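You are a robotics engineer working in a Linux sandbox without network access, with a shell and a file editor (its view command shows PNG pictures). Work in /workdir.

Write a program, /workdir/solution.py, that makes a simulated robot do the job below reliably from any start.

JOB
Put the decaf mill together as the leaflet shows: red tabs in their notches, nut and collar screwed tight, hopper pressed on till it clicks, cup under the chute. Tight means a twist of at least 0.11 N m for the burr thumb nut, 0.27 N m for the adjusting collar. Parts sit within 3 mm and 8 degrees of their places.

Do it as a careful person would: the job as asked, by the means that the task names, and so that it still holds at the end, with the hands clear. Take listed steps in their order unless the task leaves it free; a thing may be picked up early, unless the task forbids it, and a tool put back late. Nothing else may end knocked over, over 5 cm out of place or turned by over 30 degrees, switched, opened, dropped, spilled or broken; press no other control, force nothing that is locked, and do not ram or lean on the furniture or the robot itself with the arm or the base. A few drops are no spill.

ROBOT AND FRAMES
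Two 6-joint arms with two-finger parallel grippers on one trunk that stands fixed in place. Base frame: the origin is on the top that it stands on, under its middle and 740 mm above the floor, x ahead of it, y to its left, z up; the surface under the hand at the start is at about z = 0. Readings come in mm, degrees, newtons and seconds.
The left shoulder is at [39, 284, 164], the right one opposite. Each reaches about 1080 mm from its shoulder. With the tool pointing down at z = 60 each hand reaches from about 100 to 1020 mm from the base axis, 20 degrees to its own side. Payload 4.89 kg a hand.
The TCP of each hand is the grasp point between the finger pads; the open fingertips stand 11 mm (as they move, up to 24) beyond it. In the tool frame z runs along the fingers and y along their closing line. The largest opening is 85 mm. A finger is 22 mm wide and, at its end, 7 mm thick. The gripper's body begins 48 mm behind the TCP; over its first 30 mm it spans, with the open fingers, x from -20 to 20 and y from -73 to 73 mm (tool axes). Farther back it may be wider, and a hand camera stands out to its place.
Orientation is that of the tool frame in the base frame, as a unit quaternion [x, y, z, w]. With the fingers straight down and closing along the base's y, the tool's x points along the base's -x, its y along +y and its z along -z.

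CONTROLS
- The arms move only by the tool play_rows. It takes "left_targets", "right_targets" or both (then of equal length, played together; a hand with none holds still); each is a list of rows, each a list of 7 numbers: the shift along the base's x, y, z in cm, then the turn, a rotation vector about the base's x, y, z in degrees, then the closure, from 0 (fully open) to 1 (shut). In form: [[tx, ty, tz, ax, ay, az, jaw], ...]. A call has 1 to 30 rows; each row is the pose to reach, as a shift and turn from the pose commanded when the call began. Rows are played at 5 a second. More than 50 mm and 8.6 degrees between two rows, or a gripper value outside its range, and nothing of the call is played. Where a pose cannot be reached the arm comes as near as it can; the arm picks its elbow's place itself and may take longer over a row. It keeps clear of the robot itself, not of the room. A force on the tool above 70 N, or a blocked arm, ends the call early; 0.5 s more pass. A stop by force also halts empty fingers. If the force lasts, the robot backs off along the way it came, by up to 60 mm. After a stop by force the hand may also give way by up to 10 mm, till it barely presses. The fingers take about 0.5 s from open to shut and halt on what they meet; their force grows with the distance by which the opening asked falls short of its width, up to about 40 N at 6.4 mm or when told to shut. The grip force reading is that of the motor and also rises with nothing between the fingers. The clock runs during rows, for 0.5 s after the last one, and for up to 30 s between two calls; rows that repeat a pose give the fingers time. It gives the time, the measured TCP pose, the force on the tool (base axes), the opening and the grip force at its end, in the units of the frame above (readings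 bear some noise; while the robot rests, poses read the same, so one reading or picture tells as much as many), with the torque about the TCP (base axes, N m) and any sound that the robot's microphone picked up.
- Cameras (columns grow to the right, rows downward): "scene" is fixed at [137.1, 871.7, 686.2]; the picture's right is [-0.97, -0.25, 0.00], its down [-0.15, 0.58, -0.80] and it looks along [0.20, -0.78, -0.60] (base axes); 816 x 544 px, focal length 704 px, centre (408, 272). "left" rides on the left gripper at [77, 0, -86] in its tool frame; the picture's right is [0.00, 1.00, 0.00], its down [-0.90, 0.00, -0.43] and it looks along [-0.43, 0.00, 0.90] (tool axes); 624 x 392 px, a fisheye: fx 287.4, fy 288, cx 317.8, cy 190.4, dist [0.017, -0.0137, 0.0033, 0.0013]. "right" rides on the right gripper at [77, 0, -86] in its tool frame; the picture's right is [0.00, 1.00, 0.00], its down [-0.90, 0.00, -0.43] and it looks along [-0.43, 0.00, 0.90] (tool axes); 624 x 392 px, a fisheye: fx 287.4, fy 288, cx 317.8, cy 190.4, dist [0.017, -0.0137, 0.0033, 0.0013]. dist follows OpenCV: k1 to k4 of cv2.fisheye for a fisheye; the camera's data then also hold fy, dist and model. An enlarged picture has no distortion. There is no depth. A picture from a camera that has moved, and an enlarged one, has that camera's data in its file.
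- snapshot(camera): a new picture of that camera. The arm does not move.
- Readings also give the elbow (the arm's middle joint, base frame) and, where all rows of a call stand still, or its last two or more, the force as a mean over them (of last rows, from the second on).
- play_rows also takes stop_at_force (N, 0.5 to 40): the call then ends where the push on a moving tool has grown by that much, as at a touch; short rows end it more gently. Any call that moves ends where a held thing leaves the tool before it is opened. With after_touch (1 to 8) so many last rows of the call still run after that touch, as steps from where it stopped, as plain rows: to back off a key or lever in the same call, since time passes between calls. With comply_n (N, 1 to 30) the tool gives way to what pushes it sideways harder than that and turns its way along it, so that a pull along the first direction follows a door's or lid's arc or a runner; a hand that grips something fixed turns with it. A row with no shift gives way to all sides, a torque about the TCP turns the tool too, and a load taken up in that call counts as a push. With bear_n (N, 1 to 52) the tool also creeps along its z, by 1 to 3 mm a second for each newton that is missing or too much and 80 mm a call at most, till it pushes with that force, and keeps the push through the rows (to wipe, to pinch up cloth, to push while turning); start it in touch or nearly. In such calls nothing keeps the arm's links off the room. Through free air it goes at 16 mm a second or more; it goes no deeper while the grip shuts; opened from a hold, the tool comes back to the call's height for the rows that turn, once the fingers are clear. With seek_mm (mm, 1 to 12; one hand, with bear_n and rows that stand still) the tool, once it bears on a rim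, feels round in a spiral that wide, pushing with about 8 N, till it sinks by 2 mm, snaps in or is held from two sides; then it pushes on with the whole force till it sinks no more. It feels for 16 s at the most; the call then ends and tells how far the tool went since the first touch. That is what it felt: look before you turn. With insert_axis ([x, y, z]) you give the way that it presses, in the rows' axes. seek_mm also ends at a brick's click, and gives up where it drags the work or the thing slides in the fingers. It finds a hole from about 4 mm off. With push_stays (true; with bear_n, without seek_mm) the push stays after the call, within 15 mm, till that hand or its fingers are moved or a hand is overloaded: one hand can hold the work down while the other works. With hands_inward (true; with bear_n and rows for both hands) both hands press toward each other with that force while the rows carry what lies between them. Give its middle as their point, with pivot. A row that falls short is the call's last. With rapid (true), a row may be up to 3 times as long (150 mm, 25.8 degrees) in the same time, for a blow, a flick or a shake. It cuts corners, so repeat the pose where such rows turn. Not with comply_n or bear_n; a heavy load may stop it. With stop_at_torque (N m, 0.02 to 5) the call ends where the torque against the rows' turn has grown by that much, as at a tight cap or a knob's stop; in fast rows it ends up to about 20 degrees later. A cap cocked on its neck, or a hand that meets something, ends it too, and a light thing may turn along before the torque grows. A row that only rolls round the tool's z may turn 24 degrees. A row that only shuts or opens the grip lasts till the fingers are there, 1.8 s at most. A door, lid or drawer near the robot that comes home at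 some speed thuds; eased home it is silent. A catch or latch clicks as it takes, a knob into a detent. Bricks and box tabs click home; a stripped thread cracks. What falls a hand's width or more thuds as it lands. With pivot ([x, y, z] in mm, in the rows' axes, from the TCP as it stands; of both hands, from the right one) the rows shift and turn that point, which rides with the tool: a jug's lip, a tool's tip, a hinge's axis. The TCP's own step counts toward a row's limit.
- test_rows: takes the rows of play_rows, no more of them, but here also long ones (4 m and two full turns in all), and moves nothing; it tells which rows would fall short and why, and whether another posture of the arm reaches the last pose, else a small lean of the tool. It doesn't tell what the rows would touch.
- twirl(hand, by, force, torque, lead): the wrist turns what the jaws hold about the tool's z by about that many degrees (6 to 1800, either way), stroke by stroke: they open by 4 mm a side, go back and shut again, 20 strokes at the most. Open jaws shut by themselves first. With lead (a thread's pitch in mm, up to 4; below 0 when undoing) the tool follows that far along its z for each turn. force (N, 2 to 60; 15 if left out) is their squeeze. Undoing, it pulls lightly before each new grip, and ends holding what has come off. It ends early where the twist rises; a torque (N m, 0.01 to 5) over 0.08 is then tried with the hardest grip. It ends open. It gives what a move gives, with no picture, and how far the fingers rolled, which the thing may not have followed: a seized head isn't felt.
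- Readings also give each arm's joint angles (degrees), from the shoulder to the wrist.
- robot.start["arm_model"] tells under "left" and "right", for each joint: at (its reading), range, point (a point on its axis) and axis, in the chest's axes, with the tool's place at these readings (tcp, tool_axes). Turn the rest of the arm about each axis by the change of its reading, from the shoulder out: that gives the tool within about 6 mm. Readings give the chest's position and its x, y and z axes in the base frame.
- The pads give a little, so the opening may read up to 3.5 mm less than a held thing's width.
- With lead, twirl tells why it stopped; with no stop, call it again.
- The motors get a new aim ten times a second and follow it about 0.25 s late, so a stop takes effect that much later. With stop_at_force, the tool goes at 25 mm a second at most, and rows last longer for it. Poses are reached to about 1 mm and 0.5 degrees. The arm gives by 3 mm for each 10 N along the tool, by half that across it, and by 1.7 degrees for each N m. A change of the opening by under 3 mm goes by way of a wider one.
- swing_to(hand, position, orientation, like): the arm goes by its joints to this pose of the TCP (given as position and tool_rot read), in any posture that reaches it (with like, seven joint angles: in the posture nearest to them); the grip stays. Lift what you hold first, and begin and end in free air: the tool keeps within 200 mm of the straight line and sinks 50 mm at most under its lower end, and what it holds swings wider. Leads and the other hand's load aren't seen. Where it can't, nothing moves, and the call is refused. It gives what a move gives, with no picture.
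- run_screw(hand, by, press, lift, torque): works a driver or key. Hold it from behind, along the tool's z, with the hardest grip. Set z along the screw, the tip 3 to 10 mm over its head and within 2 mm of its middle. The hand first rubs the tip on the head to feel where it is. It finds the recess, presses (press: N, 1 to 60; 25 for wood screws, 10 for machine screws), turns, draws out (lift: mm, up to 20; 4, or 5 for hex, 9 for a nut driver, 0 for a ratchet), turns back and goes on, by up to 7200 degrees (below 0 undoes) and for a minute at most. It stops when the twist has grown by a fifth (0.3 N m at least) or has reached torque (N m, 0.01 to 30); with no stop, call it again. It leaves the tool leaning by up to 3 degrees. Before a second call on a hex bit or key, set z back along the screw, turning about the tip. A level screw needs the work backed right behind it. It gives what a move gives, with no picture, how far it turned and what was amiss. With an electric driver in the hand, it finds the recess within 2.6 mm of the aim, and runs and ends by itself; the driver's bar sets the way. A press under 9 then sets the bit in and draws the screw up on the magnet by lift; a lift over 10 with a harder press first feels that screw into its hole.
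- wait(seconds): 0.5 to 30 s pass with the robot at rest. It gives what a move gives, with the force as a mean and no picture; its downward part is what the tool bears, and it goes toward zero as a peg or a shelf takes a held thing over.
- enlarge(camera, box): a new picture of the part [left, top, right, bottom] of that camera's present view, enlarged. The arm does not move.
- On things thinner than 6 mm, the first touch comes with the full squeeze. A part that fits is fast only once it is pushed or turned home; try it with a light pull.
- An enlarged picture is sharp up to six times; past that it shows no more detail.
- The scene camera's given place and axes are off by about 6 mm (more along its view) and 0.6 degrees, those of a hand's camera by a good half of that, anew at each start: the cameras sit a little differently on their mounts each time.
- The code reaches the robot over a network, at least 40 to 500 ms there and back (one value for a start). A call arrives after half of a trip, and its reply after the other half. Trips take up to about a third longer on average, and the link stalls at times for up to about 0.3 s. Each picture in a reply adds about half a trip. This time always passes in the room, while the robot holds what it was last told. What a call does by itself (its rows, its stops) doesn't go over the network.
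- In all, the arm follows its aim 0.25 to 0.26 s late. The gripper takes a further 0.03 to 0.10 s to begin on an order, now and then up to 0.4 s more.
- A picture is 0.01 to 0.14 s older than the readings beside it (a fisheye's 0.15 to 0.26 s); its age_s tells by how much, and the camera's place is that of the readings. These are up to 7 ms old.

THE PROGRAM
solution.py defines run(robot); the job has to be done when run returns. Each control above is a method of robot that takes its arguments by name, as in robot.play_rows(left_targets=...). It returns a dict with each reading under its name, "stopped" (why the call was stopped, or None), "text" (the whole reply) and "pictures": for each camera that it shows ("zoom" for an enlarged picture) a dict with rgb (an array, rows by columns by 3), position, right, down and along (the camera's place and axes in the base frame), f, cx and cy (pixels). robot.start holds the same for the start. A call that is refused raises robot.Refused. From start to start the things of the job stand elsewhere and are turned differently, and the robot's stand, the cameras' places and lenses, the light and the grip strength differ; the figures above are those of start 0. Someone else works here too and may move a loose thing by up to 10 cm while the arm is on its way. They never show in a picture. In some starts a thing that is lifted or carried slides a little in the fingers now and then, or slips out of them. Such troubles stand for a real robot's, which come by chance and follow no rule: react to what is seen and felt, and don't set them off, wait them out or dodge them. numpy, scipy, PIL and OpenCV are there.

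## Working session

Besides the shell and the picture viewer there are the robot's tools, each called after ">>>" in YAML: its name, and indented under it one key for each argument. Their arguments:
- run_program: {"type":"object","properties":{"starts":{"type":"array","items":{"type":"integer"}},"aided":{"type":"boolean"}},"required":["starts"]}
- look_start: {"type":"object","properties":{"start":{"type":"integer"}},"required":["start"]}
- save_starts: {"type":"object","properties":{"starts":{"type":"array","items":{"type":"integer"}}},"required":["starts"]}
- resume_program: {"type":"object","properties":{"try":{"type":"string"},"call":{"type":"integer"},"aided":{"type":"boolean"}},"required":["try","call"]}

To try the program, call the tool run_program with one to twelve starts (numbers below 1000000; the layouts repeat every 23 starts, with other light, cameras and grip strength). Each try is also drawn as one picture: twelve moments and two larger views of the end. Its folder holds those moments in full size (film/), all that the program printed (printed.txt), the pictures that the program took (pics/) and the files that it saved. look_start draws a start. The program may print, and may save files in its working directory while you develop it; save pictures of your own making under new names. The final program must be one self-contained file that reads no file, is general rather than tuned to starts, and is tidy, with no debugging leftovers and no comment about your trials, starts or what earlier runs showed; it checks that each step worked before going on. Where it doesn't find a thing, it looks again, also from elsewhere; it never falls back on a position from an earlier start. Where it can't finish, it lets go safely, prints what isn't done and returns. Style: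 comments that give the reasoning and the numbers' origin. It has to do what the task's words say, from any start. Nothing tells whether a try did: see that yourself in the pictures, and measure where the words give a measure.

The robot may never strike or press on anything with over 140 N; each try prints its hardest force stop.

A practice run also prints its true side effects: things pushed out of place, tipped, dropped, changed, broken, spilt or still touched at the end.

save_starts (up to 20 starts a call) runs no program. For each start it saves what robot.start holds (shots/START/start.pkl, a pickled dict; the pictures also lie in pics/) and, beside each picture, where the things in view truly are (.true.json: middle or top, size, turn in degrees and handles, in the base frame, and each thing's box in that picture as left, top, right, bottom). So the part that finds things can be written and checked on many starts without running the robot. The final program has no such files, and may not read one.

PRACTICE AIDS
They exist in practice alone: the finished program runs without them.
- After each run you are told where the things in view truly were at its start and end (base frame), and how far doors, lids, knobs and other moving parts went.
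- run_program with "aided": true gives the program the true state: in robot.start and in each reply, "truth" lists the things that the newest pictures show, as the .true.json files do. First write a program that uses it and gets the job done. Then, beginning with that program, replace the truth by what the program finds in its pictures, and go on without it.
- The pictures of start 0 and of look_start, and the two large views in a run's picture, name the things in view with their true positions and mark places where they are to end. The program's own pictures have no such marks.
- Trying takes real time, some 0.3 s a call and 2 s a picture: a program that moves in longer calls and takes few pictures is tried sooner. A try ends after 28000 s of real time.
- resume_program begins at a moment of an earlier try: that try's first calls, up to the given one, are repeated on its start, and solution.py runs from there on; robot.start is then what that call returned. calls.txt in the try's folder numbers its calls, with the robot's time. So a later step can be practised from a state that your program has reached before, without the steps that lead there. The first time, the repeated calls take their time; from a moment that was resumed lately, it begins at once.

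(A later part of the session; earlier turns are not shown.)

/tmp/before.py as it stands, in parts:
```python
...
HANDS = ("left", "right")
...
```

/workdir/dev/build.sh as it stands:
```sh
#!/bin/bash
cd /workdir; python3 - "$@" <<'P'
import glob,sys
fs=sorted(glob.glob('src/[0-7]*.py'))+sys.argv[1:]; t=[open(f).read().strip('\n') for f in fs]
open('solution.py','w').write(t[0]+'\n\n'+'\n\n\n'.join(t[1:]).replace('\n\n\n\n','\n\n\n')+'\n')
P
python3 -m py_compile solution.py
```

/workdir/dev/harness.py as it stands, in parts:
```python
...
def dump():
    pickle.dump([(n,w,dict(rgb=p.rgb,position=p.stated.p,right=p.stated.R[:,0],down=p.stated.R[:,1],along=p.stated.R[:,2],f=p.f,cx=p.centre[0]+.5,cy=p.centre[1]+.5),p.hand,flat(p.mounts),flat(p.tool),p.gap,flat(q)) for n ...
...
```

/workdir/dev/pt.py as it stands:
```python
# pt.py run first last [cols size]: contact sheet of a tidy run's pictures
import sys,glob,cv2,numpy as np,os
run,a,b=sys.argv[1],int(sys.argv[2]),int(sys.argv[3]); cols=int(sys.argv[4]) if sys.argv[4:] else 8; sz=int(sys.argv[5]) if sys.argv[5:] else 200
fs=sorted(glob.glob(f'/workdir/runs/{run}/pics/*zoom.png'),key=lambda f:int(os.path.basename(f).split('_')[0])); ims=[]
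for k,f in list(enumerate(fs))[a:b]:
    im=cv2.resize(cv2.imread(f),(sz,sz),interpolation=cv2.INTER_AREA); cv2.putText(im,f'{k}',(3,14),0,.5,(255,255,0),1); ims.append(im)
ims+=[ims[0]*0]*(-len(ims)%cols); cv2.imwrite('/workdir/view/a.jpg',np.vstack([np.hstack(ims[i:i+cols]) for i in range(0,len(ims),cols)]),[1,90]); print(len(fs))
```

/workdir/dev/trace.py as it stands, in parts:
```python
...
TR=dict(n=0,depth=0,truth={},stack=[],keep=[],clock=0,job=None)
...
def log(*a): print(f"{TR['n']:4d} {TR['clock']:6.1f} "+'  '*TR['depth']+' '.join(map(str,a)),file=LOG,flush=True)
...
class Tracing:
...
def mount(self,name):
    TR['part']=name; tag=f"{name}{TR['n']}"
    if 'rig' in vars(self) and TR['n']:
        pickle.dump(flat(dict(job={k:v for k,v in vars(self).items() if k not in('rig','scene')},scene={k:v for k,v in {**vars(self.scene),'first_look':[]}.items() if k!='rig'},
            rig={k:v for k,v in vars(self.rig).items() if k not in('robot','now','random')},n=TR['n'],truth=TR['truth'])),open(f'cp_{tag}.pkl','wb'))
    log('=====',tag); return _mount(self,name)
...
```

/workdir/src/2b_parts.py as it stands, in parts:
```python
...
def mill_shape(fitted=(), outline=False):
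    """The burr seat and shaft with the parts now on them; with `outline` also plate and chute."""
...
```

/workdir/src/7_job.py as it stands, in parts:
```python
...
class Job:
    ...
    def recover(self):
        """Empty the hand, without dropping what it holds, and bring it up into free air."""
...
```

View /workdir/view/a.jpg

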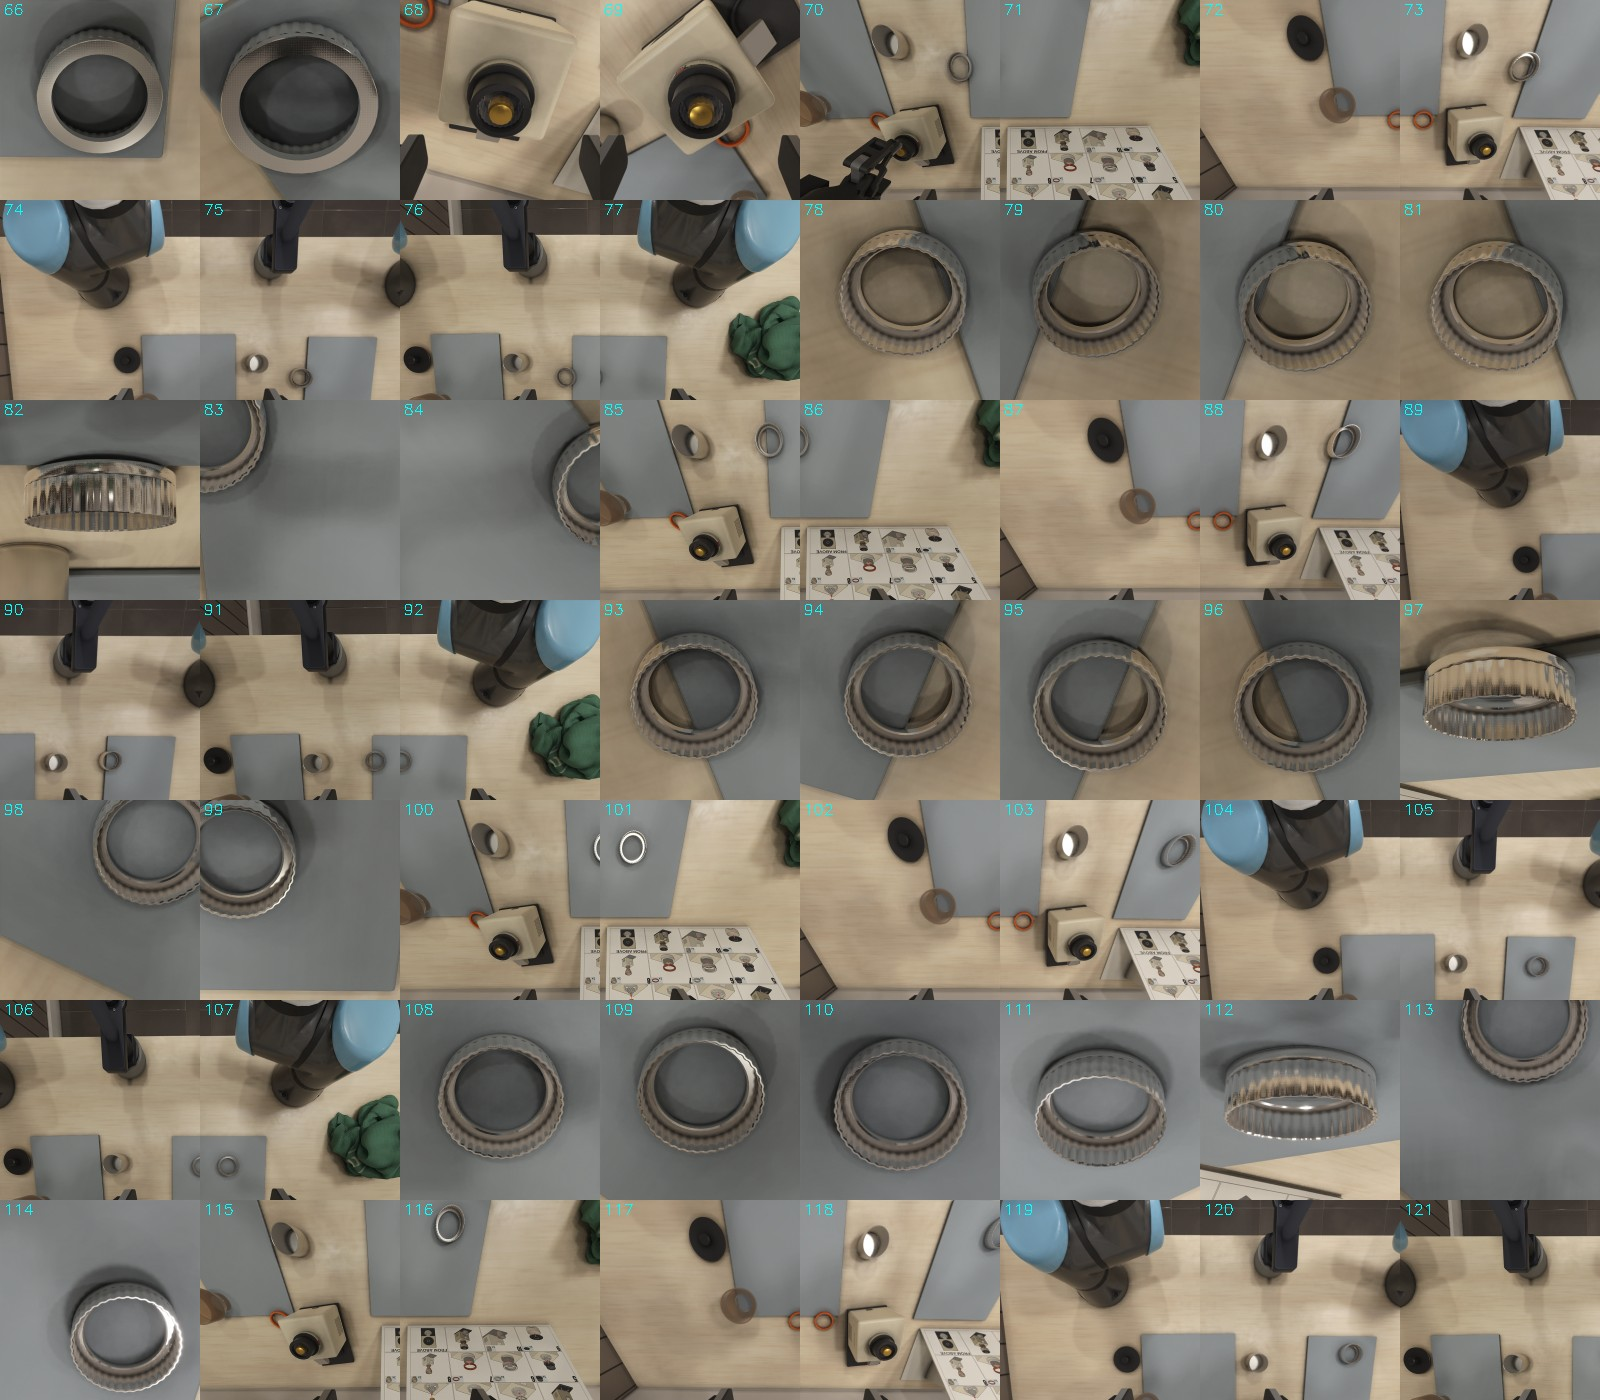

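View /workdir/runs/037_start2327/film.png

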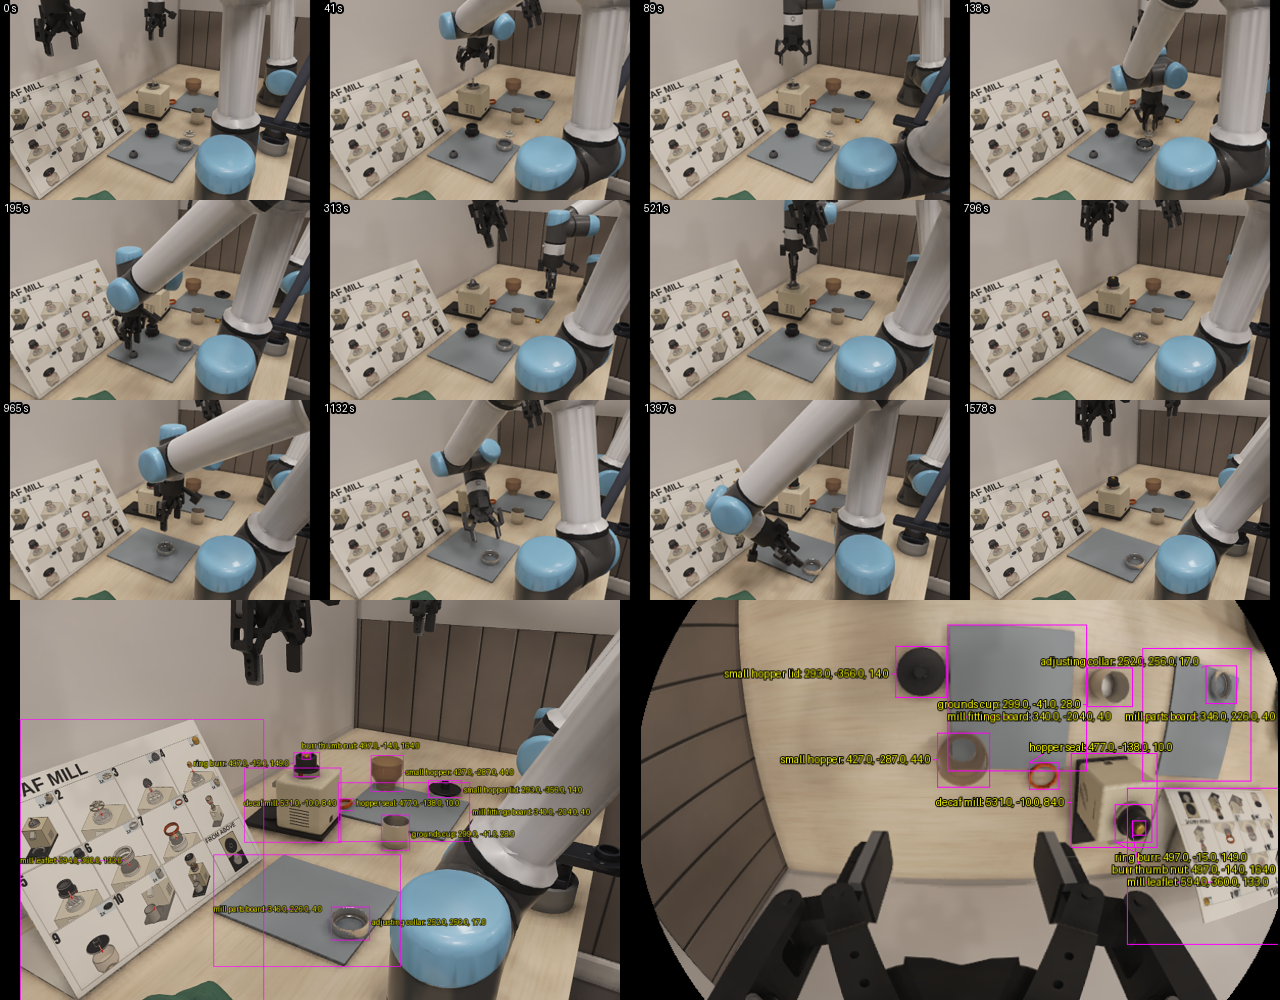

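```bash
cd /workdir && cat dev/trace.py; ls runs/037_start2327/pics | grep zoom.png | sort -n | sed -n '66,90p' | tr '\n' ' '; echo; sed -n '290,385p' runs/037_start2327/calls.txt | tr '\n' ';'; cat dev/corner.py
```

```text
import pickle,os,json,glob,sys,time,functools,traceback
np.set_printoptions(precision=1,suppress=True,linewidth=200)
SHORT={'decaf mill':'mill','grounds sweeper':'sweeper','cone burr':'cone','burr thumb nut':'nut','ring burr':'ring','adjusting collar':'collar','hopper seal':'seal','small hopper':'hopper','small hopper lid':'lid','grounds cup':'cup','mill leaflet':'leaflet','mill parts board':'b1','mill fittings board':'b2'}
TR=dict(n=0,depth=0,truth={},stack=[],keep=[],clock=0,job=None)
LOG=open('log.txt','w')
def log(*a): print(f"{TR['n']:4d} {TR['clock']:6.1f} "+'  '*TR['depth']+' '.join(map(str,a)),file=LOG,flush=True)
def flat(o):
    if isinstance(o,Pose): return ('P',o.p,o.R)
    if isinstance(o,Block): return ('B',flat(o.local),o.half,o.bore)
    if isinstance(o,Grasp): return ('G',flat(vars(o)))
    if isinstance(o,dict): return {k:flat(v) for k,v in o.items() if k!='rgb'}
    if isinstance(o,list): return [flat(v) for v in o]
    if isinstance(o,tuple): return ('T',[flat(v) for v in o])
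    return o
def unflat(o):
    if isinstance(o,tuple):
        if o[0]=='P': return Pose(o[1],o[2])
        if o[0]=='T': return tuple(unflat(v) for v in o[1])
        if o[0]=='G': g=Grasp.__new__(Grasp); vars(g).update(unflat(o[1])); return g
        b=Block.__new__(Block); b.local,b.half,b.bore=unflat(o[1]),o[2],(-np.inf if o[3] is True else None if o[3] is False else o[3]); return b
    if isinstance(o,dict): return {k:unflat(v) for k,v in o.items()}
    if isinstance(o,list): return [unflat(v) for v in o]
    return o
class Tracing:
    def __init__(s,robot): s.r,s.start,s.Refused=robot,robot.start,robot.Refused; s.seen(robot.start)
    def seen(s,r):
        TR['clock']=r.get('clock',TR['clock'])
        for t in r.get('truth') or []:
            if t['name'] in SHORT:
                n=SHORT[t['name']]; o=TR['truth'].get(n); j=TR['job']
                if o and j and norm(np.subtract(o['centre'],t['centre']))>5 and not (n==TR.get('part') and j.handled): log('!! MOVED',n,o['centre'],'->',t['centre'],'since',o['n'])
                TR['truth'][n]=dict(t,n=TR['n'])
    def __getattr__(s,k):
        f=getattr(s.r,k)
        def g(**a):
            try: r=f(**a)
            except s.Refused as e: log('!! REFUSED',k,e); raise
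            TR['n']+=1; s.seen(r)
            if k=='test_rows': log('. test',r['text'][:300].replace('\n',' | '))
            elif k!='enlarge' and not(k=='wait' and a['seconds']==.5 and not r.get('heard') and not r['stopped']):
                h='left' if 'left_targets' in a or a.get('hand')=='left' else 'right' if k!='wait' else (TR['job'].hand or 'right')
                rows=a.get(h+'_targets',[]); opt={x:y for x,y in a.items() if 'targets' not in x and x not in('hand','insert_axis')}
                ex=[l for l in r['text'].split('\n') if not l.startswith(('left_','right_','chest','clock','truth','stopped','pictures','The ')) and l.strip() and 'joints allow' not in l and 'head pan' not in l]
                log('.',k[:5],h[0],len(rows),opt or '','p',np.array(r[h+'_position']),'F',np.array(r[h+'_force']),'gap',r[h+'_finger_gap'],'STOP '+r['stopped'] if r['stopped'] else '',' | '.join(ex)[:260])
            return r
        return g
def versus(name,pose):
    t=TR['truth'].get(name)
    s=f'{name} foot {pose.p} tilt {angle(pose.axis,Z):.1f}'
    if name=='mill':
        s=f'mill {pose.p} head {heading(pose.R[:,0]):.1f}'
        return s+(f" err {(pose([34,0,0])-t['centre'])[:2]} dyaw {wrap(heading(pose.R[:,0])-t['yaw']+90):.1f}" if t else '')
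    if t: s+=f" err {pose(PARTS[name].middle)-t['centre']} truetilt {t['tilt']} age {TR['n']-t['n']}"+(f" dyaw {wrap(heading(pose.R[:,1])-t['yaw'],180):.1f}" if name=='ring' else '')
    return s
def traced(cls,name,after=None):
    f=getattr(cls,name)
    @functools.wraps(f)
    def g(self,*a,**k):
        log('>',name,*[x for x in a if isinstance(x,(str,int,float,bool,np.integer))]); TR['depth']+=1; TR['stack'].append(name); t=time.process_time()
        try:
            r=f(self,*a,**k)
            if after: log('=',after(self,r,*a),f'[{time.process_time()-t:.1f}s]')
            return r
        except Trouble as e: log('!! Trouble',e); raise
        finally: TR['depth']-=1; TR['stack'].pop()
    setattr(cls,name,g)
_fit=fit
def fit(pictures,shape,*a,**k):
    r=_fit(pictures,shape,*a,**k); TR.setdefault('fits',[]).append((r.support,r.pose)); return r
def fits():
    s=' '.join(f'{x:.2f}' for x,_ in TR.get('fits',[])[-6:]); TR['fits']=[]; return 'sup '+s
_enlarge=Rig.enlarge
def enlarge(self,hand,box):
    p=_enlarge(self,hand,box); j=TR['job']
    TR['keep'].append(dict(n=TR['n'],why='/'.join(TR['stack']),part=TR.get('part'),jpg=cv2.imencode('.jpg',p.rgb[:,:,::-1],[1,96])[1],hand=hand,stated=flat(p.stated),f=p.f,centre=p.centre,mounts=flat(p.mounts),tool=flat(p.tool),gap=p.gap,
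        joints={h:self.joints(h) for h in HANDS},held=flat(self.held[hand]),mill=flat(j.scene.mill),at=flat(j.scene.at),fitted=list(j.scene.fitted),truth=dict(TR['truth'])))
    log('. zoom',hand[0],len(TR['keep'])-1); return p
Rig.enlarge=enlarge
def held_text(j):
    n,h=j.rig.held[j.hand]; return f'held {h.p} axis {h.axis*100} | '+versus(n,j.rig.tool(j.hand)@h)
traced(Scene,'seek')
traced(Job,'holds',lambda j,r:r)
traced(Job,'goes_in',lambda j,r,n:f'{r} foot {j.foot()}')
traced(Scene,'survey',lambda s,r,*a:'\n'.join([versus('mill',s.mill)+f' boards {len(s.boards)} chances {[p.p for p in r]}']+[' '*24+versus(n,p) for n,p in s.at.items()]))
traced(Scene,'calibrate',lambda s,r,h:f'mount {s.rig.mounts[h].p} {turn_of(s.rig.mounts[h].R)*10}/10 '+versus('mill',s.mill)+' '+fits())
traced(Scene,'examine',lambda s,r,h,n:versus(n,s.at[n])+' '+fits())
traced(Scene,'confirm',lambda s,r,h,n,p:versus(n,s.at[n])+' '+fits())
traced(Scene,'look_at_mill',lambda s,r,h:versus('mill',s.mill)+' '+fits())
traced(Scene,'look_at_holder',lambda s,r,h:versus('mill',s.mill)+' '+fits())
traced(Rig,'allows',lambda s,r,*a:r)
traced(Scene,'inspect',lambda s,r,h,n:f'{r} '+' '.join(f'{x:.2f}:{(s.place_of(n).inverse()@p).p}/{angle(p.axis,Z):.1f}' for x,p in TR['fits'][-1:])+fits()[:0]+' true '+versus(n,s.place_of(n)))
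traced(Scene,'find_on_mill',lambda s,r,n:(versus(n,r[0]) if r else 'none')+' '+fits())
_persist=Job.persist
Job.persist=lambda j,n:n in j.scene.fitted or _persist(j,n)
traced(Job,'choose_grasp',lambda j,g,*a:f'{g.hand} local {g.local.p} lean {angle(g.local.axis,-Z):.0f} merit {g.merit:.1f}')
traced(Job,'take',lambda j,r,n:held_text(j))
traced(Job,'look_in_hand',lambda j,r:held_text(j)+' '+fits())
traced(Job,'lower',lambda j,r,*a:f'{r} foot {j.foot()}')
traced(Job,'press',lambda j,r,*a:f'foot {j.foot()}')
traced(Job,'drive_home',lambda j,r,*a:f'foot {j.foot()} latched {j.rig.latched}')
traced(Job,'serve',lambda j,r,*a:f'foot {j.foot()}')
for _n in('lift','let_go','set_down','set_in','recover','click_again'): traced(Job,_n)
for _n in('make_way','withdraw'): traced(Rig,_n)
_mount=Job.mount
def mount(self,name):
    TR['part']=name; tag=f"{name}{TR['n']}"
    if 'rig' in vars(self) and TR['n']:
        pickle.dump(flat(dict(job={k:v for k,v in vars(self).items() if k not in('rig','scene')},scene={k:v for k,v in {**vars(self.scene),'first_look':[]}.items() if k!='rig'},
            rig={k:v for k,v in vars(self.rig).items() if k not in('robot','now','random')},n=TR['n'],truth=TR['truth'])),open(f'cp_{tag}.pkl','wb'))
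    log('=====',tag); return _mount(self,name)
Job.mount=mount
RESUME=None
def run(robot):
    robot=Tracing(robot)
    if RESUME:
        d=unflat(pickle.load(open(RESUME,'rb'))); job=Job.__new__(Job); vars(job).update(d['job']); rig=job.rig=Rig.__new__(Rig); rig.at_rest=False; rig.latched='hopper' in d['scene']['fitted']; vars(rig).update(d['rig'])
        rig.robot,rig.now,rig.random=robot,robot.start,np.random.default_rng(0); sc=job.scene=Scene.__new__(Scene); vars(sc).update(d['scene']); sc.rig=rig; TR['n']=d['n']; TR['truth']={**d['truth'],**TR['truth']}
    else: job=Job(robot)
    TR['job']=job
    try: job.run()
    except BaseException: log(traceback.format_exc()); raise
    finally: pickle.dump(TR['keep'],open('keep.pkl','wb')); log('END')
311_zoom.png 314_zoom.png 320_zoom.png 337_zoom.png 340_zoom.png 344_zoom.png 345_zoom.png 348_zoom.png 349_zoom.png 352_zoom.png 353_zoom.png 357_zoom.png 358_zoom.png 361_zoom.png 365_zoom.png 368_zoom.png 371_zoom.png 377_zoom.png 396_zoom.png 399_zoom.png 405_zoom.png 406_zoom.png 409_zoom.png 410_zoom.png 413_zoom.png 
290 650.2 s play_rows;291 653.2 s play_rows;292 654.4 s wait;293 654.7 s enlarge;294 659.6 s play_rows;295 660.9 s wait;296 661.2 s enlarge;297 664.9 s play_rows;298 666.9 s play_rows;299 668.1 s wait;300 668.4 s enlarge;301 668.7 s enlarge;302 673.0 s play_rows;303 674.2 s wait;304 674.5 s enlarge;305 674.8 s enlarge;306 676.9 s play_rows;307 678.2 s wait;308 678.4 s enlarge;309 678.8 s enlarge;310 680.9 s play_rows;311 682.1 s wait;312 682.4 s enlarge;313 682.9 s enlarge;314 711.7 s play_rows;315 712.9 s wait;316 713.1 s enlarge;317 718.0 s play_rows;318 719.3 s wait;319 719.5 s enlarge;320 722.7 s play_rows;321 723.9 s wait;322 724.2 s enlarge;323 729.1 s play_rows;324 730.4 s wait;325 730.6 s enlarge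;326 736.9 s play_rows;327 738.0 s play_rows;328 738.2 s test_rows;329 741.9 s play_rows;330 743.1 s wait;331 743.4 s enlarge;332 745.0 s play_rows;333 746.0 s play_rows;334 749.2 s play_rows;335 750.2 s play_rows;336 751.1 s play_rows;337 752.8 s play_rows;338 753.9 s play_rows;339 756.0 s play_rows;340 762.5 s play_rows;341 766.7 s play_rows;342 769.3 s play_rows;343 770.5 s play_rows;344 772.0 s play_rows;345 773.5 s play_rows;346 774.8 s play_rows;347 779.0 s play_rows;348 780.3 s wait;349 780.5 s enlarge;350 785.4 s play_rows;351 786.7 s wait;352 786.9 s enlarge;353 790.1 s wait;354 791.0 s play_rows;355 795.9 s play_rows;356 797.1 s wait;357 797.3 s enlarge;358 797.7 s enlarge;359 799.8 s play_rows;360 801.1 s wait;361 801.4 s enlarge;362 801.7 s enlarge;363 803.9 s play_rows;364 805.2 s wait;365 805.4 s enlarge;366 805.8 s enlarge;367 807.9 s play_rows;368 809.2 s wait;369 809.5 s enlarge;370 809.8 s enlarge;371 839.7 s play_rows;372 841.0 s wait;373 841.3 s enlarge;374 846.2 s play_rows;375 847.5 s wait;376 847.8 s enlarge;377 851.2 s play_rows;378 852.5 s wait;379 852.7 s enlarge;380 857.6 s play_rows;381 858.8 s wait;382 859.1 s enlarge;383 862.7 s play_rows;384 866.5 s play_rows;385 867.7 s play_rows;
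# practice: parts are first pushed against something, then the job has to get at them
CORN={}
def dirn(b): return np.array([np.cos(np.radians(b)),np.sin(np.radians(b)),0])
def corner(job,name,lying,kinds):
    rig,sc,rng=job.rig,job.scene,CORN['rng']; part=PARTS[name]; r=part.shape.radius; TR['part']=name
    if name not in sc.at: sc.seek(name,False,False)
    while angle(job.take(name).axis,Z)>STANDING: job.lift(); job.set_down()
    job.lift(); hand=job.hand; s=MIRROR[hand][1]; held=rig.held[hand][1]
    for k in range(900):
        kind=kinds[min(k//150,len(kinds)-1)]
        if kind=='mast': n=dirn(rng.uniform(-45,45)); p=48*n
        elif kind=='foot': m=np.array([1,rng.choice([-1,1]),1]); n=dirn(rng.uniform(10,110))*m; p=np.array([60,-420,0])*m+74*n
        elif kind=='wall': n=-X; p=np.array([sc.leaflet.p[0]+208,rng.uniform(-400,100),0])
        elif kind=='side': y=rng.choice([-1,1]); n=y*sc.mill.R[:,1]; p=sc.mill((rng.uniform(-25,20),y*(51 if lying and r>25 else 54.5),0))
        elif kind=='back': n=-sc.mill.R[:,0]; p=sc.mill((-56 if lying and r>25 else -60,rng.uniform(-20,20),0))
        spot=sc.on_ground((p+n*(r+rng.uniform(45,75)))[None])[0]
        if min(b.distance(spot+5*Z) for b in MAST+FEET+sum(rig.room.values(),[]))<part.shape.span+14: continue
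        if min([b.distance(p+n*r+5*Z) for q in sc.at for b in rig.room[q]])<part.shape.span+8: continue
        if lying:
            R=turn((heading(n)+rng.choice([90,-90]))*Z)@DOWN@turn(58*Y); goal=Pose(spot+part.shape.resting(R@held.axis).p-R@held.p,R)
        else: goal=Pose(spot,turn(rng.uniform(0,360)*Z))@held.inverse()
        lean=45 if kind in('mast','foot') else 32; gap=min(r*1.1,40)
        R=turn((heading(n))*Z)@DOWN@turn(lean*Y); low=np.array([-11*np.sign(R[2,0]),0,tip_reach(gap)])
        track=np.linspace(p+n*2*r,spot+n*(r+45),12); h=sc.on_ground(np.vstack([track+d for d in circle(25,0,6)]))[:,2].clip(0,8).max()+(r*.7 if lying and r>20 else 1.8)
        a,b=[Pose(q*[1,1,0]+h*Z-R@low,R) for q in (spot+n*(r+35),p+n*(2*r-4))]
        rm=rig.rate(hand,[goal,goal.shifted(50*Z),goal.shifted(110*Z)],partner=False,floor=-20,carried=hand_balls(min(part.width+8,85))).min()
        rp=rig.rate(hand,[a,a.shifted(50*Z),a.shifted(110*Z),a.toward(b,.5),b.shifted(16*n)],partner=False,floor=-20,carried=hand_balls(gap)).min()
        if rm>6 and rp>2: break
    else: log('##### no corner',name); job.set_down(); return
    log('##### CORNER',name,kind,p,n*100,'lying',lying)
    rig.travel(hand,goal.shifted(16*Z),[goal,a,b]); rig.line(hand,goal.shifted(-8*Z),2,stop_at_force=3); job.let_go()
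    rig.travel(hand,a.shifted(110*Z),[a,b]); rig.grip(hand,gap); rig.line(hand,a,stop_at_force=4)
    with contextlib.suppress(Trouble): rig.settle(hand,a)
    rig.line(hand,b,4,stop_at_force=2.5); rig.line(hand,a.shifted(15*Z)); rig.rise(hand)
def spot_for(sc,rng,kind):
    if kind=='mast': n=dirn(rng.uniform(-40,40)); return 49*n,n
    if kind=='foot': m=np.array([1,rng.choice([-1,1]),1]); n=dirn(rng.uniform(10,110))*m; return np.array([60,-420,0])*m+75*n,n
    if kind=='wall': return np.array([sc.leaflet.p[0]+205,rng.uniform(-400,50),0]),-X
    if kind=='side': y=rng.choice([-1,1]); return sc.mill((rng.uniform(-25,20),y*55,0)),y*sc.mill.R[:,1]
    if kind=='back': return sc.mill((-60.5,rng.uniform(-20,20),0)),-sc.mill.R[:,0]
    if kind=='chute': return sc.mill((55,0,14)),sc.mill.R[:,0]
def place(job,name,kinds):
    rig,sc,rng=job.rig,job.scene,CORN['rng']; part=PARTS[name]; r=part.shape.radius; TR['part']=name
    if name not in sc.at: sc.seek(name,False,False)
    if kinds[0] in PARTS:
        host=kinds[0]; sc.examine(HANDS[int(sc.at[host].p[1]<0)],host)
        while angle(job.take(name).axis,Z)>STANDING: job.lift(); job.set_down()
        job.lift(); hand=job.hand; top=sc.at[host](Z*PARTS[host].shape.height)
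        goals=[Pose(top+Z*4,turn(s*Z))@rig.held[hand][1].inverse() for s in range(0,360,30)]
        goal=goals[np.argmax(rig.rate(hand,goals,partner=False,floor=0,ignore=(host,)))]; log('##### INTO',name,host,top)
        rig.travel(hand,goal); rig.settle(hand,goal); job.let_go(); return
    home=sc.at[name]
    for k in range(200):
        kind=kinds[min(k//20,len(kinds)-1)]; p,n=spot_for(sc,rng,kind); q=p+n*(r+1.5)
        hs=sc.on_ground(q+circle(r+1,0,12))[:,2]
        if np.ptp(hs)>0 or min(b.distance(q+5*Z) for o in sc.at if o!=name for b in rig.room[o])<r+10: continue
        q[2]=hs[0]; sc.note(name,Pose(q))
        try: g=job.choose_grasp(name); tool=g.on(sc.at[name],job.ground(name))[0]; way=job.approach(name,tool); break
        except Trouble: log('##### no grasp at',kind,q)
        finally: sc.note(name,home)
    log('##### PLACE',name,kind,q)
    job.ways_to_grip=lambda nm,h:[Grasp(h,t@g.local,g.width,0) for t in spun(range(0,360,15)) if h==g.hand]
    try:
        while angle(job.take(name).axis,Z)>STANDING: job.lift(); job.set_down()
    finally: del job.ways_to_grip
    job.lift(); hand=job.hand; d=q-(tool@rig.held[hand][1]).p; way=[w.shifted(d) for w in way]
    rig.travel(hand,way[0],way); rig.glide(hand,way[2],stop_at_force=6); rig.glide(hand,way[4],4); rig.settle(hand,way[4]); rig.line(hand,way[5].shifted(Z),2,stop_at_force=4); job.let_go()
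def run_corner(self):
    rig,sc=self.rig,self.scene; rng=CORN['rng']=np.random.default_rng(int(abs(rig.tool('left').p[0])*10))
    plan=min(PLANS,key=lambda pl:norm(rig.tool('left').p[:2]-pl[0]))[1]; log('##### plan',plan)
    for name,lying,kinds in plan:
        self.failed=[]
        try: corner(self,name,lying,kinds.split()+['mast','foot','wall']) if lying else place(self,name,kinds.split()+['mast','foot','wall'])
        except Trouble as e: log('##### cornering failed',e); self.recover()
        sc.forget(name); self.unsure=True
        CORN['handled']=True; ok=self.persist(name); log('##### RESULT',name,ok); print(name,kinds,ok)
        if not ok: break
    for h in HANDS: rig.withdraw(h)
Job.run=run_corner
_mount2=Job.mount
def mount2(self,name):
    self.handled=True
    if name in('hopper','ring','cup') and (self.unsure and (self.scene.seek(name,True,False) or setattr(self,'unsure',False)) or True) and name in self.scene.at and angle(self.scene.at[name].axis,Z)<STANDING:
        self.scene.examine(self.hand,name)
        if angle(self.scene.at[name].axis,Z)<STANDING: return True
    return _mount2(self,name)
Job.mount=mount2
_take=Job.take
def take(self,name):
    t=TR['truth'].get(name); log('##### lies',name,t and (t['centre'],t['tilt']),'seen tilt %.0f'%angle(self.scene.at[name].axis,Z)); return _take(self,name)
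Job.take=take
_wu=Rig.way_up
def wu(self,hand,tool,*a,**c):
    r=_wu(self,hand,tool,*a,**c)
    if not c and (r[1].any() or r[0]<1): log('##### way_up',round(r[0],1),r[1])
    return r
Rig.way_up=wu
```

```bash
cd /workdir && cat > dev/fresh.py <<'P'
# practice: go on from a moment of a tidy run, with a fresh job
FITTED=['sweeper','cone','nut','ring']; WANT='collar'; ROUNDS=3
_seen=Tracing.seen
def seen(s,r):
    _seen(s,r); t=TR['truth'].get(TR.get('part'))
    if t and (t['centre'],t['tilt'])!=TR.get('last'): TR['last']=(t['centre'],t['tilt']); log('   ~ true',t['centre'],'tilt',t['tilt'])
Tracing.seen=seen
def run(robot):
    robot=Tracing(robot); st=dict(robot.wait(seconds=.5)); st['pictures']={h:robot.r.snapshot(camera=h)['pictures'][h] for h in HANDS}; robot.start=st
    job=TR['job']=Job(robot); job.scene.fitted=list(FITTED); mill_shape.__defaults__=(tuple(FITTED),False); job.handled=True
    try:
        for k in range(ROUNDS):
            try:
                if job.mount(WANT): print('done'); break
            except Trouble as e: print(e); job.unsure=True; job.recover()
    except BaseException: log(traceback.format_exc()); raise
    finally: pickle.dump(TR['keep'],open('keep.pkl','wb')); log('END')
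P
dev/build.sh dev/trace.py dev/fresh.py
```

```text
(no output)
```

>>> resume_program:
  try: "037_start2327"
  call: 313
  aided: true

```text
start 2327: the program ran to its end; ended at 996 s after 152 calls; force stops 0; side effects: none; picture: runs/038_start2327/film.png
truly, at the start (base frame, mm): decaf mill middle [531.0, -10.0, 84.0], turned 97.0 degrees; grounds sweeper middle [289.0, 61.0, 7.0], turned -2.0 degrees; cone burr middle [389.0, 290.0, 17.0], turned -31.0 degrees; ring burr middle [406.0, 143.0, 26.0], turned 94.0 degrees; hopper seal middle [477.0, -138.0, 10.0], turned -66.0 degrees; small hopper lid middle [293.0, -356.0, 14.0], turned -34.0 degrees; grounds cup middle [299.0, -41.0, 28.0], turned 15.0 degrees; burr thumb nut middle [227.0, -83.0, 7.0], turned 14.0 degrees; adjusting collar middle [265.0, 158.0, 17.0], turned -133.0 degrees; small hopper middle [427.0, -287.0, 44.0], turned -53.0 degrees; mill leaflet middle [594.0, 360.0, 133.0], turned -90.0 degrees; mill fittings board middle [340.0, -204.0, 4.0], turned -89.0 degrees; mill parts board middle [345.0, 226.0, 4.0], turned -91.0 degrees
truly, at the end (base frame, mm): decaf mill middle [531.0, -10.0, 84.0], turned 97.0 degrees; ring burr middle [497.0, -15.0, 149.0], turned 98.0 degrees; hopper seal middle [477.0, -138.0, 10.0], turned -66.0 degrees; small hopper lid middle [293.0, -356.0, 14.0], turned -34.0 degrees; grounds cup middle [299.0, -41.0, 28.0], turned 15.0 degrees; burr thumb nut middle [497.0, -14.0, 164.0], turned 126.0 degrees; adjusting collar middle [321.0, 192.0, 17.0], turned -38.0 degrees; small hopper middle [427.0, -287.0, 44.0], turned -53.0 degrees; mill parts board middle [346.0, 226.0, 4.0], turned -91.0 degrees; mill leaflet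 middle [594.0, 360.0, 133.0], turned -90.0 degrees; mill fittings board middle [340.0, -204.0, 4.0], turned -89.0 degrees; green t-shirt middle [253.0, 633.0, 44.0]
the adjusting collar is not where it was
```

```bash
cd /workdir; grep -v -E "zoom|make_way" runs/038_start2327/log.txt | sed -n '30,190p' | cut -c1-220; python3 dev/pt.py 038_start2327 22 62 8 200
```

```text
                        seal foot [ 477.2 -138.     4.6] tilt 10.0 err [ 1.   0.  -0.9] truetilt 12 age 0
                        lid foot [ 294. -356.    0.] tilt 0.0 err [ 1.   0.  -0.8] truetilt 0 age 0
                        cup foot [300. -38.   0.] tilt 0.0 err [ 1.   3.  -0.5] truetilt 0 age 0
                        collar foot [344.7 104.7  10.2] tilt 20.0 err [1.  0.  4.5] truetilt 170 age 0
                        hopper foot [ 428. -288.    8.] tilt 0.0 err [ 1.  -1.  -0.1] truetilt 0 age 0 [26.3s]
  61  777.5   > examine left collar
  62  801.9     . play_ l 17  p [354.8 113.8 134.3] F [ 0.1 -0.1  0.6] gap 85.2  
  65  808.3     . play_ l 20  p [332.4  93.7 133.3] F [-0.3 -0.4  0.5] gap 85.2  
  67  809.5     = collar foot [345.5 101.   22.2] tilt 170.3 err [ 0.5  0.5 -0.5] truetilt 170 age 0 sup 0.43 0.67 0.48 0.66 0.45 0.44 [1.5s]
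  67  809.5 > take collar
  67  809.5   > choose_grasp collar
  67  809.5     = left local [-0.   5.3 -2.2] lean 124 merit -7.5 [0.2s]
  67  809.5   > examine left collar
  68  812.7     . play_ l 2  p [316.4  92.6 143.8] F [ 0.5 -0.5  0.1] gap 85.2  
  71  819.1     . play_ l 20  p [360.7 131.2 145.2] F [-0.3 -0.4 -0.6] gap 85.2  
  73  820.4     = collar foot [345.7 101.   21.9] tilt 170.4 err [ 0.7  0.5 -0.8] truetilt 170 age 0 sup 0.68 0.43 0.46 0.40 0.42 0.43 [1.5s]
  73  820.4   > choose_grasp collar left
  73  820.4     = left local [-0.   5.3 -2.2] lean 124 merit -2.5 [0.2s]
  74  824.9   . play_ l 9  p [345.2 152.  139.2] F [ 0.2 -0.3 -0.3] gap 85.2  
  75  826.0   . play_ l 1  p [345.2 152.  139.1] F [ 0.  -0.1  0. ] gap 72.2  
  75  826.0   > allows left
  76  826.0     . test every row is in reach
  76  826.0     = True [0.0s]
  77  829.8   . play_ l 4 {'stop_at_force': 6} p [345.6 150.9  69.1] F [ 0.   0.2 -0.6] gap 72.2  
  77  829.8   > confirm left collar
  79  831.0     = collar foot [345.4 101.1  22.6] tilt 170.8 err [ 0.5  0.5 -0.1] truetilt 170 age 0 sup 0.72 0.60 [0.1s]
  80  832.8   . play_ l 3  p [344.5 139.6  57.6] F [-0.8  0.4  0.2] gap 72.2  
  81  833.7   . play_ l 1  p [345.4 140.   57.4] F [-1.6  0.3 -0.2] gap 72.2  
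  82  836.8   . play_ l 12 {'stop_at_force': 5} p [346.5 106.2  25.8] F [-0.6 -0.3  0.5] gap 72.2  
  83  837.8   . play_ l 1  p [345.7 105.9  26. ] F [-1.  -0.1 -0.3] gap 72.2  
  84  839.4      ~ true [345.0, 101.0, 14.0] tilt 170
  84  839.4   . play_ l 1  p [345.3 106.2  26.1] F [0.3 0.4 0.7] gap 60.3  
  84  839.4   = held [-1.   0.   6.1] axis [82.5 -0.  56.6] | collar foot [345.3 101.1  22.6] tilt 170.8 err [ 0.4  1.5 -0.1] truetilt 170 age 0 [2.0s]
  84  839.4 > lift
  85  840.6      ~ true [345.0, 106.0, 25.0] tilt 170
  85  840.6   . play_ l 2  p [344.7 110.6  37.4] F [ 1.1 -0.2 -1. ] gap 60.3  
  86  842.4      ~ true [344.0, 105.0, 125.0] tilt 170
  86  842.4   . play_ l 5  p [344.3 110.  137.2] F [-0.1 -0.3 -1.2] gap 60.3  
  86  842.4 > set_down
  87  849.4      ~ true [332.0, 176.0, 151.0] tilt 68
  87  849.4   . play_ l 30  p [332.4 188.9 153. ] F [-0.3  0.1 -1.1] gap 60.3  
  88  850.3      ~ true [330.0, 175.0, 138.0] tilt 68
  88  850.3   . play_ l 1  p [330.3 187.5 139.9] F [-0.6 -0.2 -1.2] gap 60.3  
  89  854.4      ~ true [330.0, 175.0, 55.0] tilt 68
  89  854.4   . play_ l 5 {'stop_at_force': 6} p [330.  187.7  57.5] F [-0.8  0.1 -0.2] gap 60.3  
  90  857.2      ~ true [330.0, 175.0, 39.0] tilt 68
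  90  857.2   . play_ l 13 {'stop_at_force': 3} p [330.4 187.7  41.6] F [-0.5 -0.3  1.8] gap 60.3 STOP stopped in row 10 (left hand): the force on the tool changed by as much as was asked; the commanded pose now lies on 
  90  857.2   > let_go
  91  858.3        ~ true [321.0, 121.0, 21.0] tilt 173
  91  858.3     . play_ l 1  p [330.4 187.7  41.5] F [-0.4 -0.4  0.4] gap 68.2  
  92  859.8        ~ true [321.0, 119.0, 17.0] tilt 165
  92  859.8     . play_ l 4  p [330.  209.6  56. ] F [ 0.3 -0.3  0.2] gap 68.2  
  93  861.4     . play_ l 4  p [329.4 209.7 126.9] F [-0.7 -0.5  0. ] gap 68.2  
  93  861.4 ===== collar93
  93  861.4 > take collar
  93  861.4   > choose_grasp collar
  93  861.4     = left local [ 0.   0.  24.6] lean 0 merit 1.2 [0.1s]
  93  861.4   > examine left collar
  94  862.7     . play_ l 1  p [329.5 209.6 126.6] F [-0.2  0.6  1.3] gap 85.1  
  95  867.0     . play_ l 17  p [315.2 168.7 132.5] F [-0.5  0.6  0.1] gap 85.1  
  98  873.4     . play_ l 20  p [338.5 189.  133. ] F [ 0.4 -0.3 -0.1] gap 85.1  
 100  874.6     !! Trouble the adjusting collar is not where it was
 100  874.6   !! Trouble the adjusting collar is not where it was
 100  874.6 > recover
 101  878.0   . wait l 0 {'seconds': 1.0} p [338.5 189.  133. ] F [ 0.3 -0.4 -0.3] gap 85.1  
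 101  878.0   > let_go
 102  879.0     . play_ l 1  p [338.5 189.  133. ] F [0.2 0.2 0.8] gap 85.1  
 102  879.0 ===== collar102
 102  879.0 > seek collar True False
 102  879.0   > survey collar True
 103  883.5     . play_ l 18  p [441.1 170.  381.5] F [-0.4  0.6 -0.5] gap 85.1  
 107  890.2     . play_ r 20  p [ 439.6 -170.6  379.9] F [ 0.5 -0.4  0.1] gap 84.6  
 111  894.2     . play_ r 6  p [ 300.5 -170.6  381.1] F [ 0.5 -1.2 -0.7] gap 84.6  
 115  898.1     . play_ l 6  p [299.4 170.3 379.8] F [ 0.  -0.3 -0.3] gap 85.1  
 118  899.4     = mill [497.1 -14.4   0. ] head 8.8 err [-0.3  0.8] dyaw 1.8 boards 2 chances [array([322., 118.,   0.])]
                        seal foot [ 476. -136.    8.] tilt 0.0 err [-1.   2.   2.6] truetilt 12 age 0
                        lid foot [ 294. -356.    0.] tilt 0.0 err [ 1.   0.  -0.8] truetilt 0 age 0
                        collar foot [322. 118.   0.] tilt 0.0 err [ 1.  -1.  -8.2] truetilt 165 age 0
                        hopper foot [ 428. -288.    8.] tilt 0.0 err [ 1.  -1.  -0.1] truetilt 0 age 0
                        cup foot [300. -38.   0.] tilt 0.0 err [ 1.   3.  -0.5] truetilt 0 age 0 [23.6s]
 118  899.4   > examine left collar
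 119  926.3     . play_ l 10  p [306.1 123.1 124.7] F [ 0.1  0.  -0.1] gap 85.1  
 122  932.7     . play_ l 20  p [337.7 123.5 125.2] F [-0.7  0.3  0.1] gap 85.1  
 124  934.0     = collar foot [321.3 116.6  24.5] tilt 164.5 err [ 0.4 -0.1 -1. ] truetilt 165 age 0 sup 0.39 0.39 0.37 0.38 0.36 0.40 [1.4s]
 124  934.0 > take collar
 124  934.0   > choose_grasp collar
 124  934.0     = right local [ 1.8 -6.1 -1.6] lean 118 merit -10.6 [0.1s]
 124  934.0   > examine right collar
 125  938.6       . play_ l 10  p [124.2 166.8 404.5] F [ 0.2 -1.2 -0.4] gap 85.1  
 126  941.4     . play_ r 10  p [295.8 102.5 147.3] F [-0.2  1.   1. ] gap 84.6  
 129  947.7     . play_ r 20  p [352.8 120.2 146. ] F [-0.2 -0.8  0.2] gap 84.6  
 131  949.0     = collar foot [321.4 116.5  24.8] tilt 164.5 err [ 0.4 -0.2 -0.6] truetilt 165 age 0 sup 0.65 0.38 0.38 0.38 0.39 0.42 [1.4s]
 131  949.0   > choose_grasp collar right
 131  949.0     = right local [-5.6 -3.1 -1.6] lean 118 merit -5.6 [0.1s]
 132  957.8   . play_ r 30  p [336.  168.7 214.5] F [ 0.2 -0.3  0.9] gap 84.6  
 133  960.9   . play_ r 12  p [321.9 168.2 141.2] F [0.3 0.2 0. ] gap 84.6  
 134  962.1   . play_ r 1  p [321.8 168.1 141.3] F [ 0.5  0.2 -0.9] gap 72.1  
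 134  962.1   > allows right
 135  962.1     . test every row is in reach
 135  962.1     = True [0.0s]
 136  965.8   . play_ r 4 {'stop_at_force': 6} p [321.7 167.8  73.4] F [ 0.1 -0.6  0.1] gap 72.1  
 136  965.8   > confirm right collar
 138  967.1     = collar foot [321.3 116.5  25.3] tilt 164.9 err [ 0.4 -0.2 -0.2] truetilt 165 age 0 sup 0.70 0.61 [0.1s]
 139  968.9   . play_ r 3  p [321.9 157.5  61.6] F [-0.7 -1.   0.1] gap 72.1  
 140  972.2   . play_ r 13 {'stop_at_force': 5} p [321.5 122.5  28.1] F [-0.4  0.5 -0.4] gap 72.1  
 141  973.9      ~ true [322.0, 118.0, 17.0] tilt 165
 141  973.9   . play_ r 1  p [321.4 122.6  28.4] F [0.2 0.2 0.5] gap 59.9  
 141  973.9   = held [-2.  -0.   6.5] axis [87.7 -0.  48.1] | collar foot [321.3 116.5  25.3] tilt 164.9 err [-0.5  0.8 -0.2] truetilt 165 age 0 [1.9s]
 141  973.9 > lift
 142  975.1      ~ true [321.0, 123.0, 27.0] tilt 165
 142  975.1   . play_ r 2  p [321.  126.9  38.7] F [-1.1  0.6 -0.5] gap 59.9  
 143  976.9      ~ true [321.0, 123.0, 126.0] tilt 165
 143  976.9   . play_ r 5  p [321.3 127.1 138.2] F [-0.1 -0.1 -0.6] gap 59.9  
 143  976.9 > set_down
 144  983.8      ~ true [330.0, 175.0, 148.0] tilt 63
 144  983.8   . play_ r 30  p [324.  185.6 150.2] F [-0.1 -0.2  0.1] gap 59.9  
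 145  984.9      ~ true [331.0, 175.0, 139.0] tilt 63
 145  984.9   . play_ r 2  p [324.8 185.8 140.9] F [-0.5 -0.2 -0.6] gap 59.9  
 146  989.1      ~ true [329.0, 174.0, 55.0] tilt 63
 146  989.1   . play_ r 5 {'stop_at_force': 6} p [323.2 185.1  56.2] F [-0.6  0.2 -0.9] gap 59.9  
 147  992.0      ~ true [330.0, 174.0, 39.0] tilt 63
 147  992.0   . play_ r 13 {'stop_at_force': 3} p [323.9 185.1  40.5] F [-0.1  0.  -0.1] gap 59.9 STOP stopped in row 11 (right hand): the force on the tool changed by as much as was asked; the commanded pose now lies on
 147  992.0   > let_go
 148  993.1        ~ true [321.0, 192.0, 17.0] tilt 0
 148  993.1     . play_ r 1  p [323.9 185.1  40.4] F [ 0.  -0.3  0.9] gap 68.0  
 149  994.7     . play_ r 4  p [314.1 204.2  54.5] F [1.3 0.4 0. ] gap 68.0  
 150  996.3     . play_ r 4  p [313.6 203.8 127.5] F [ 0.7  0.1 -0.1] gap 68.0  
 150  996.3 END
43
```

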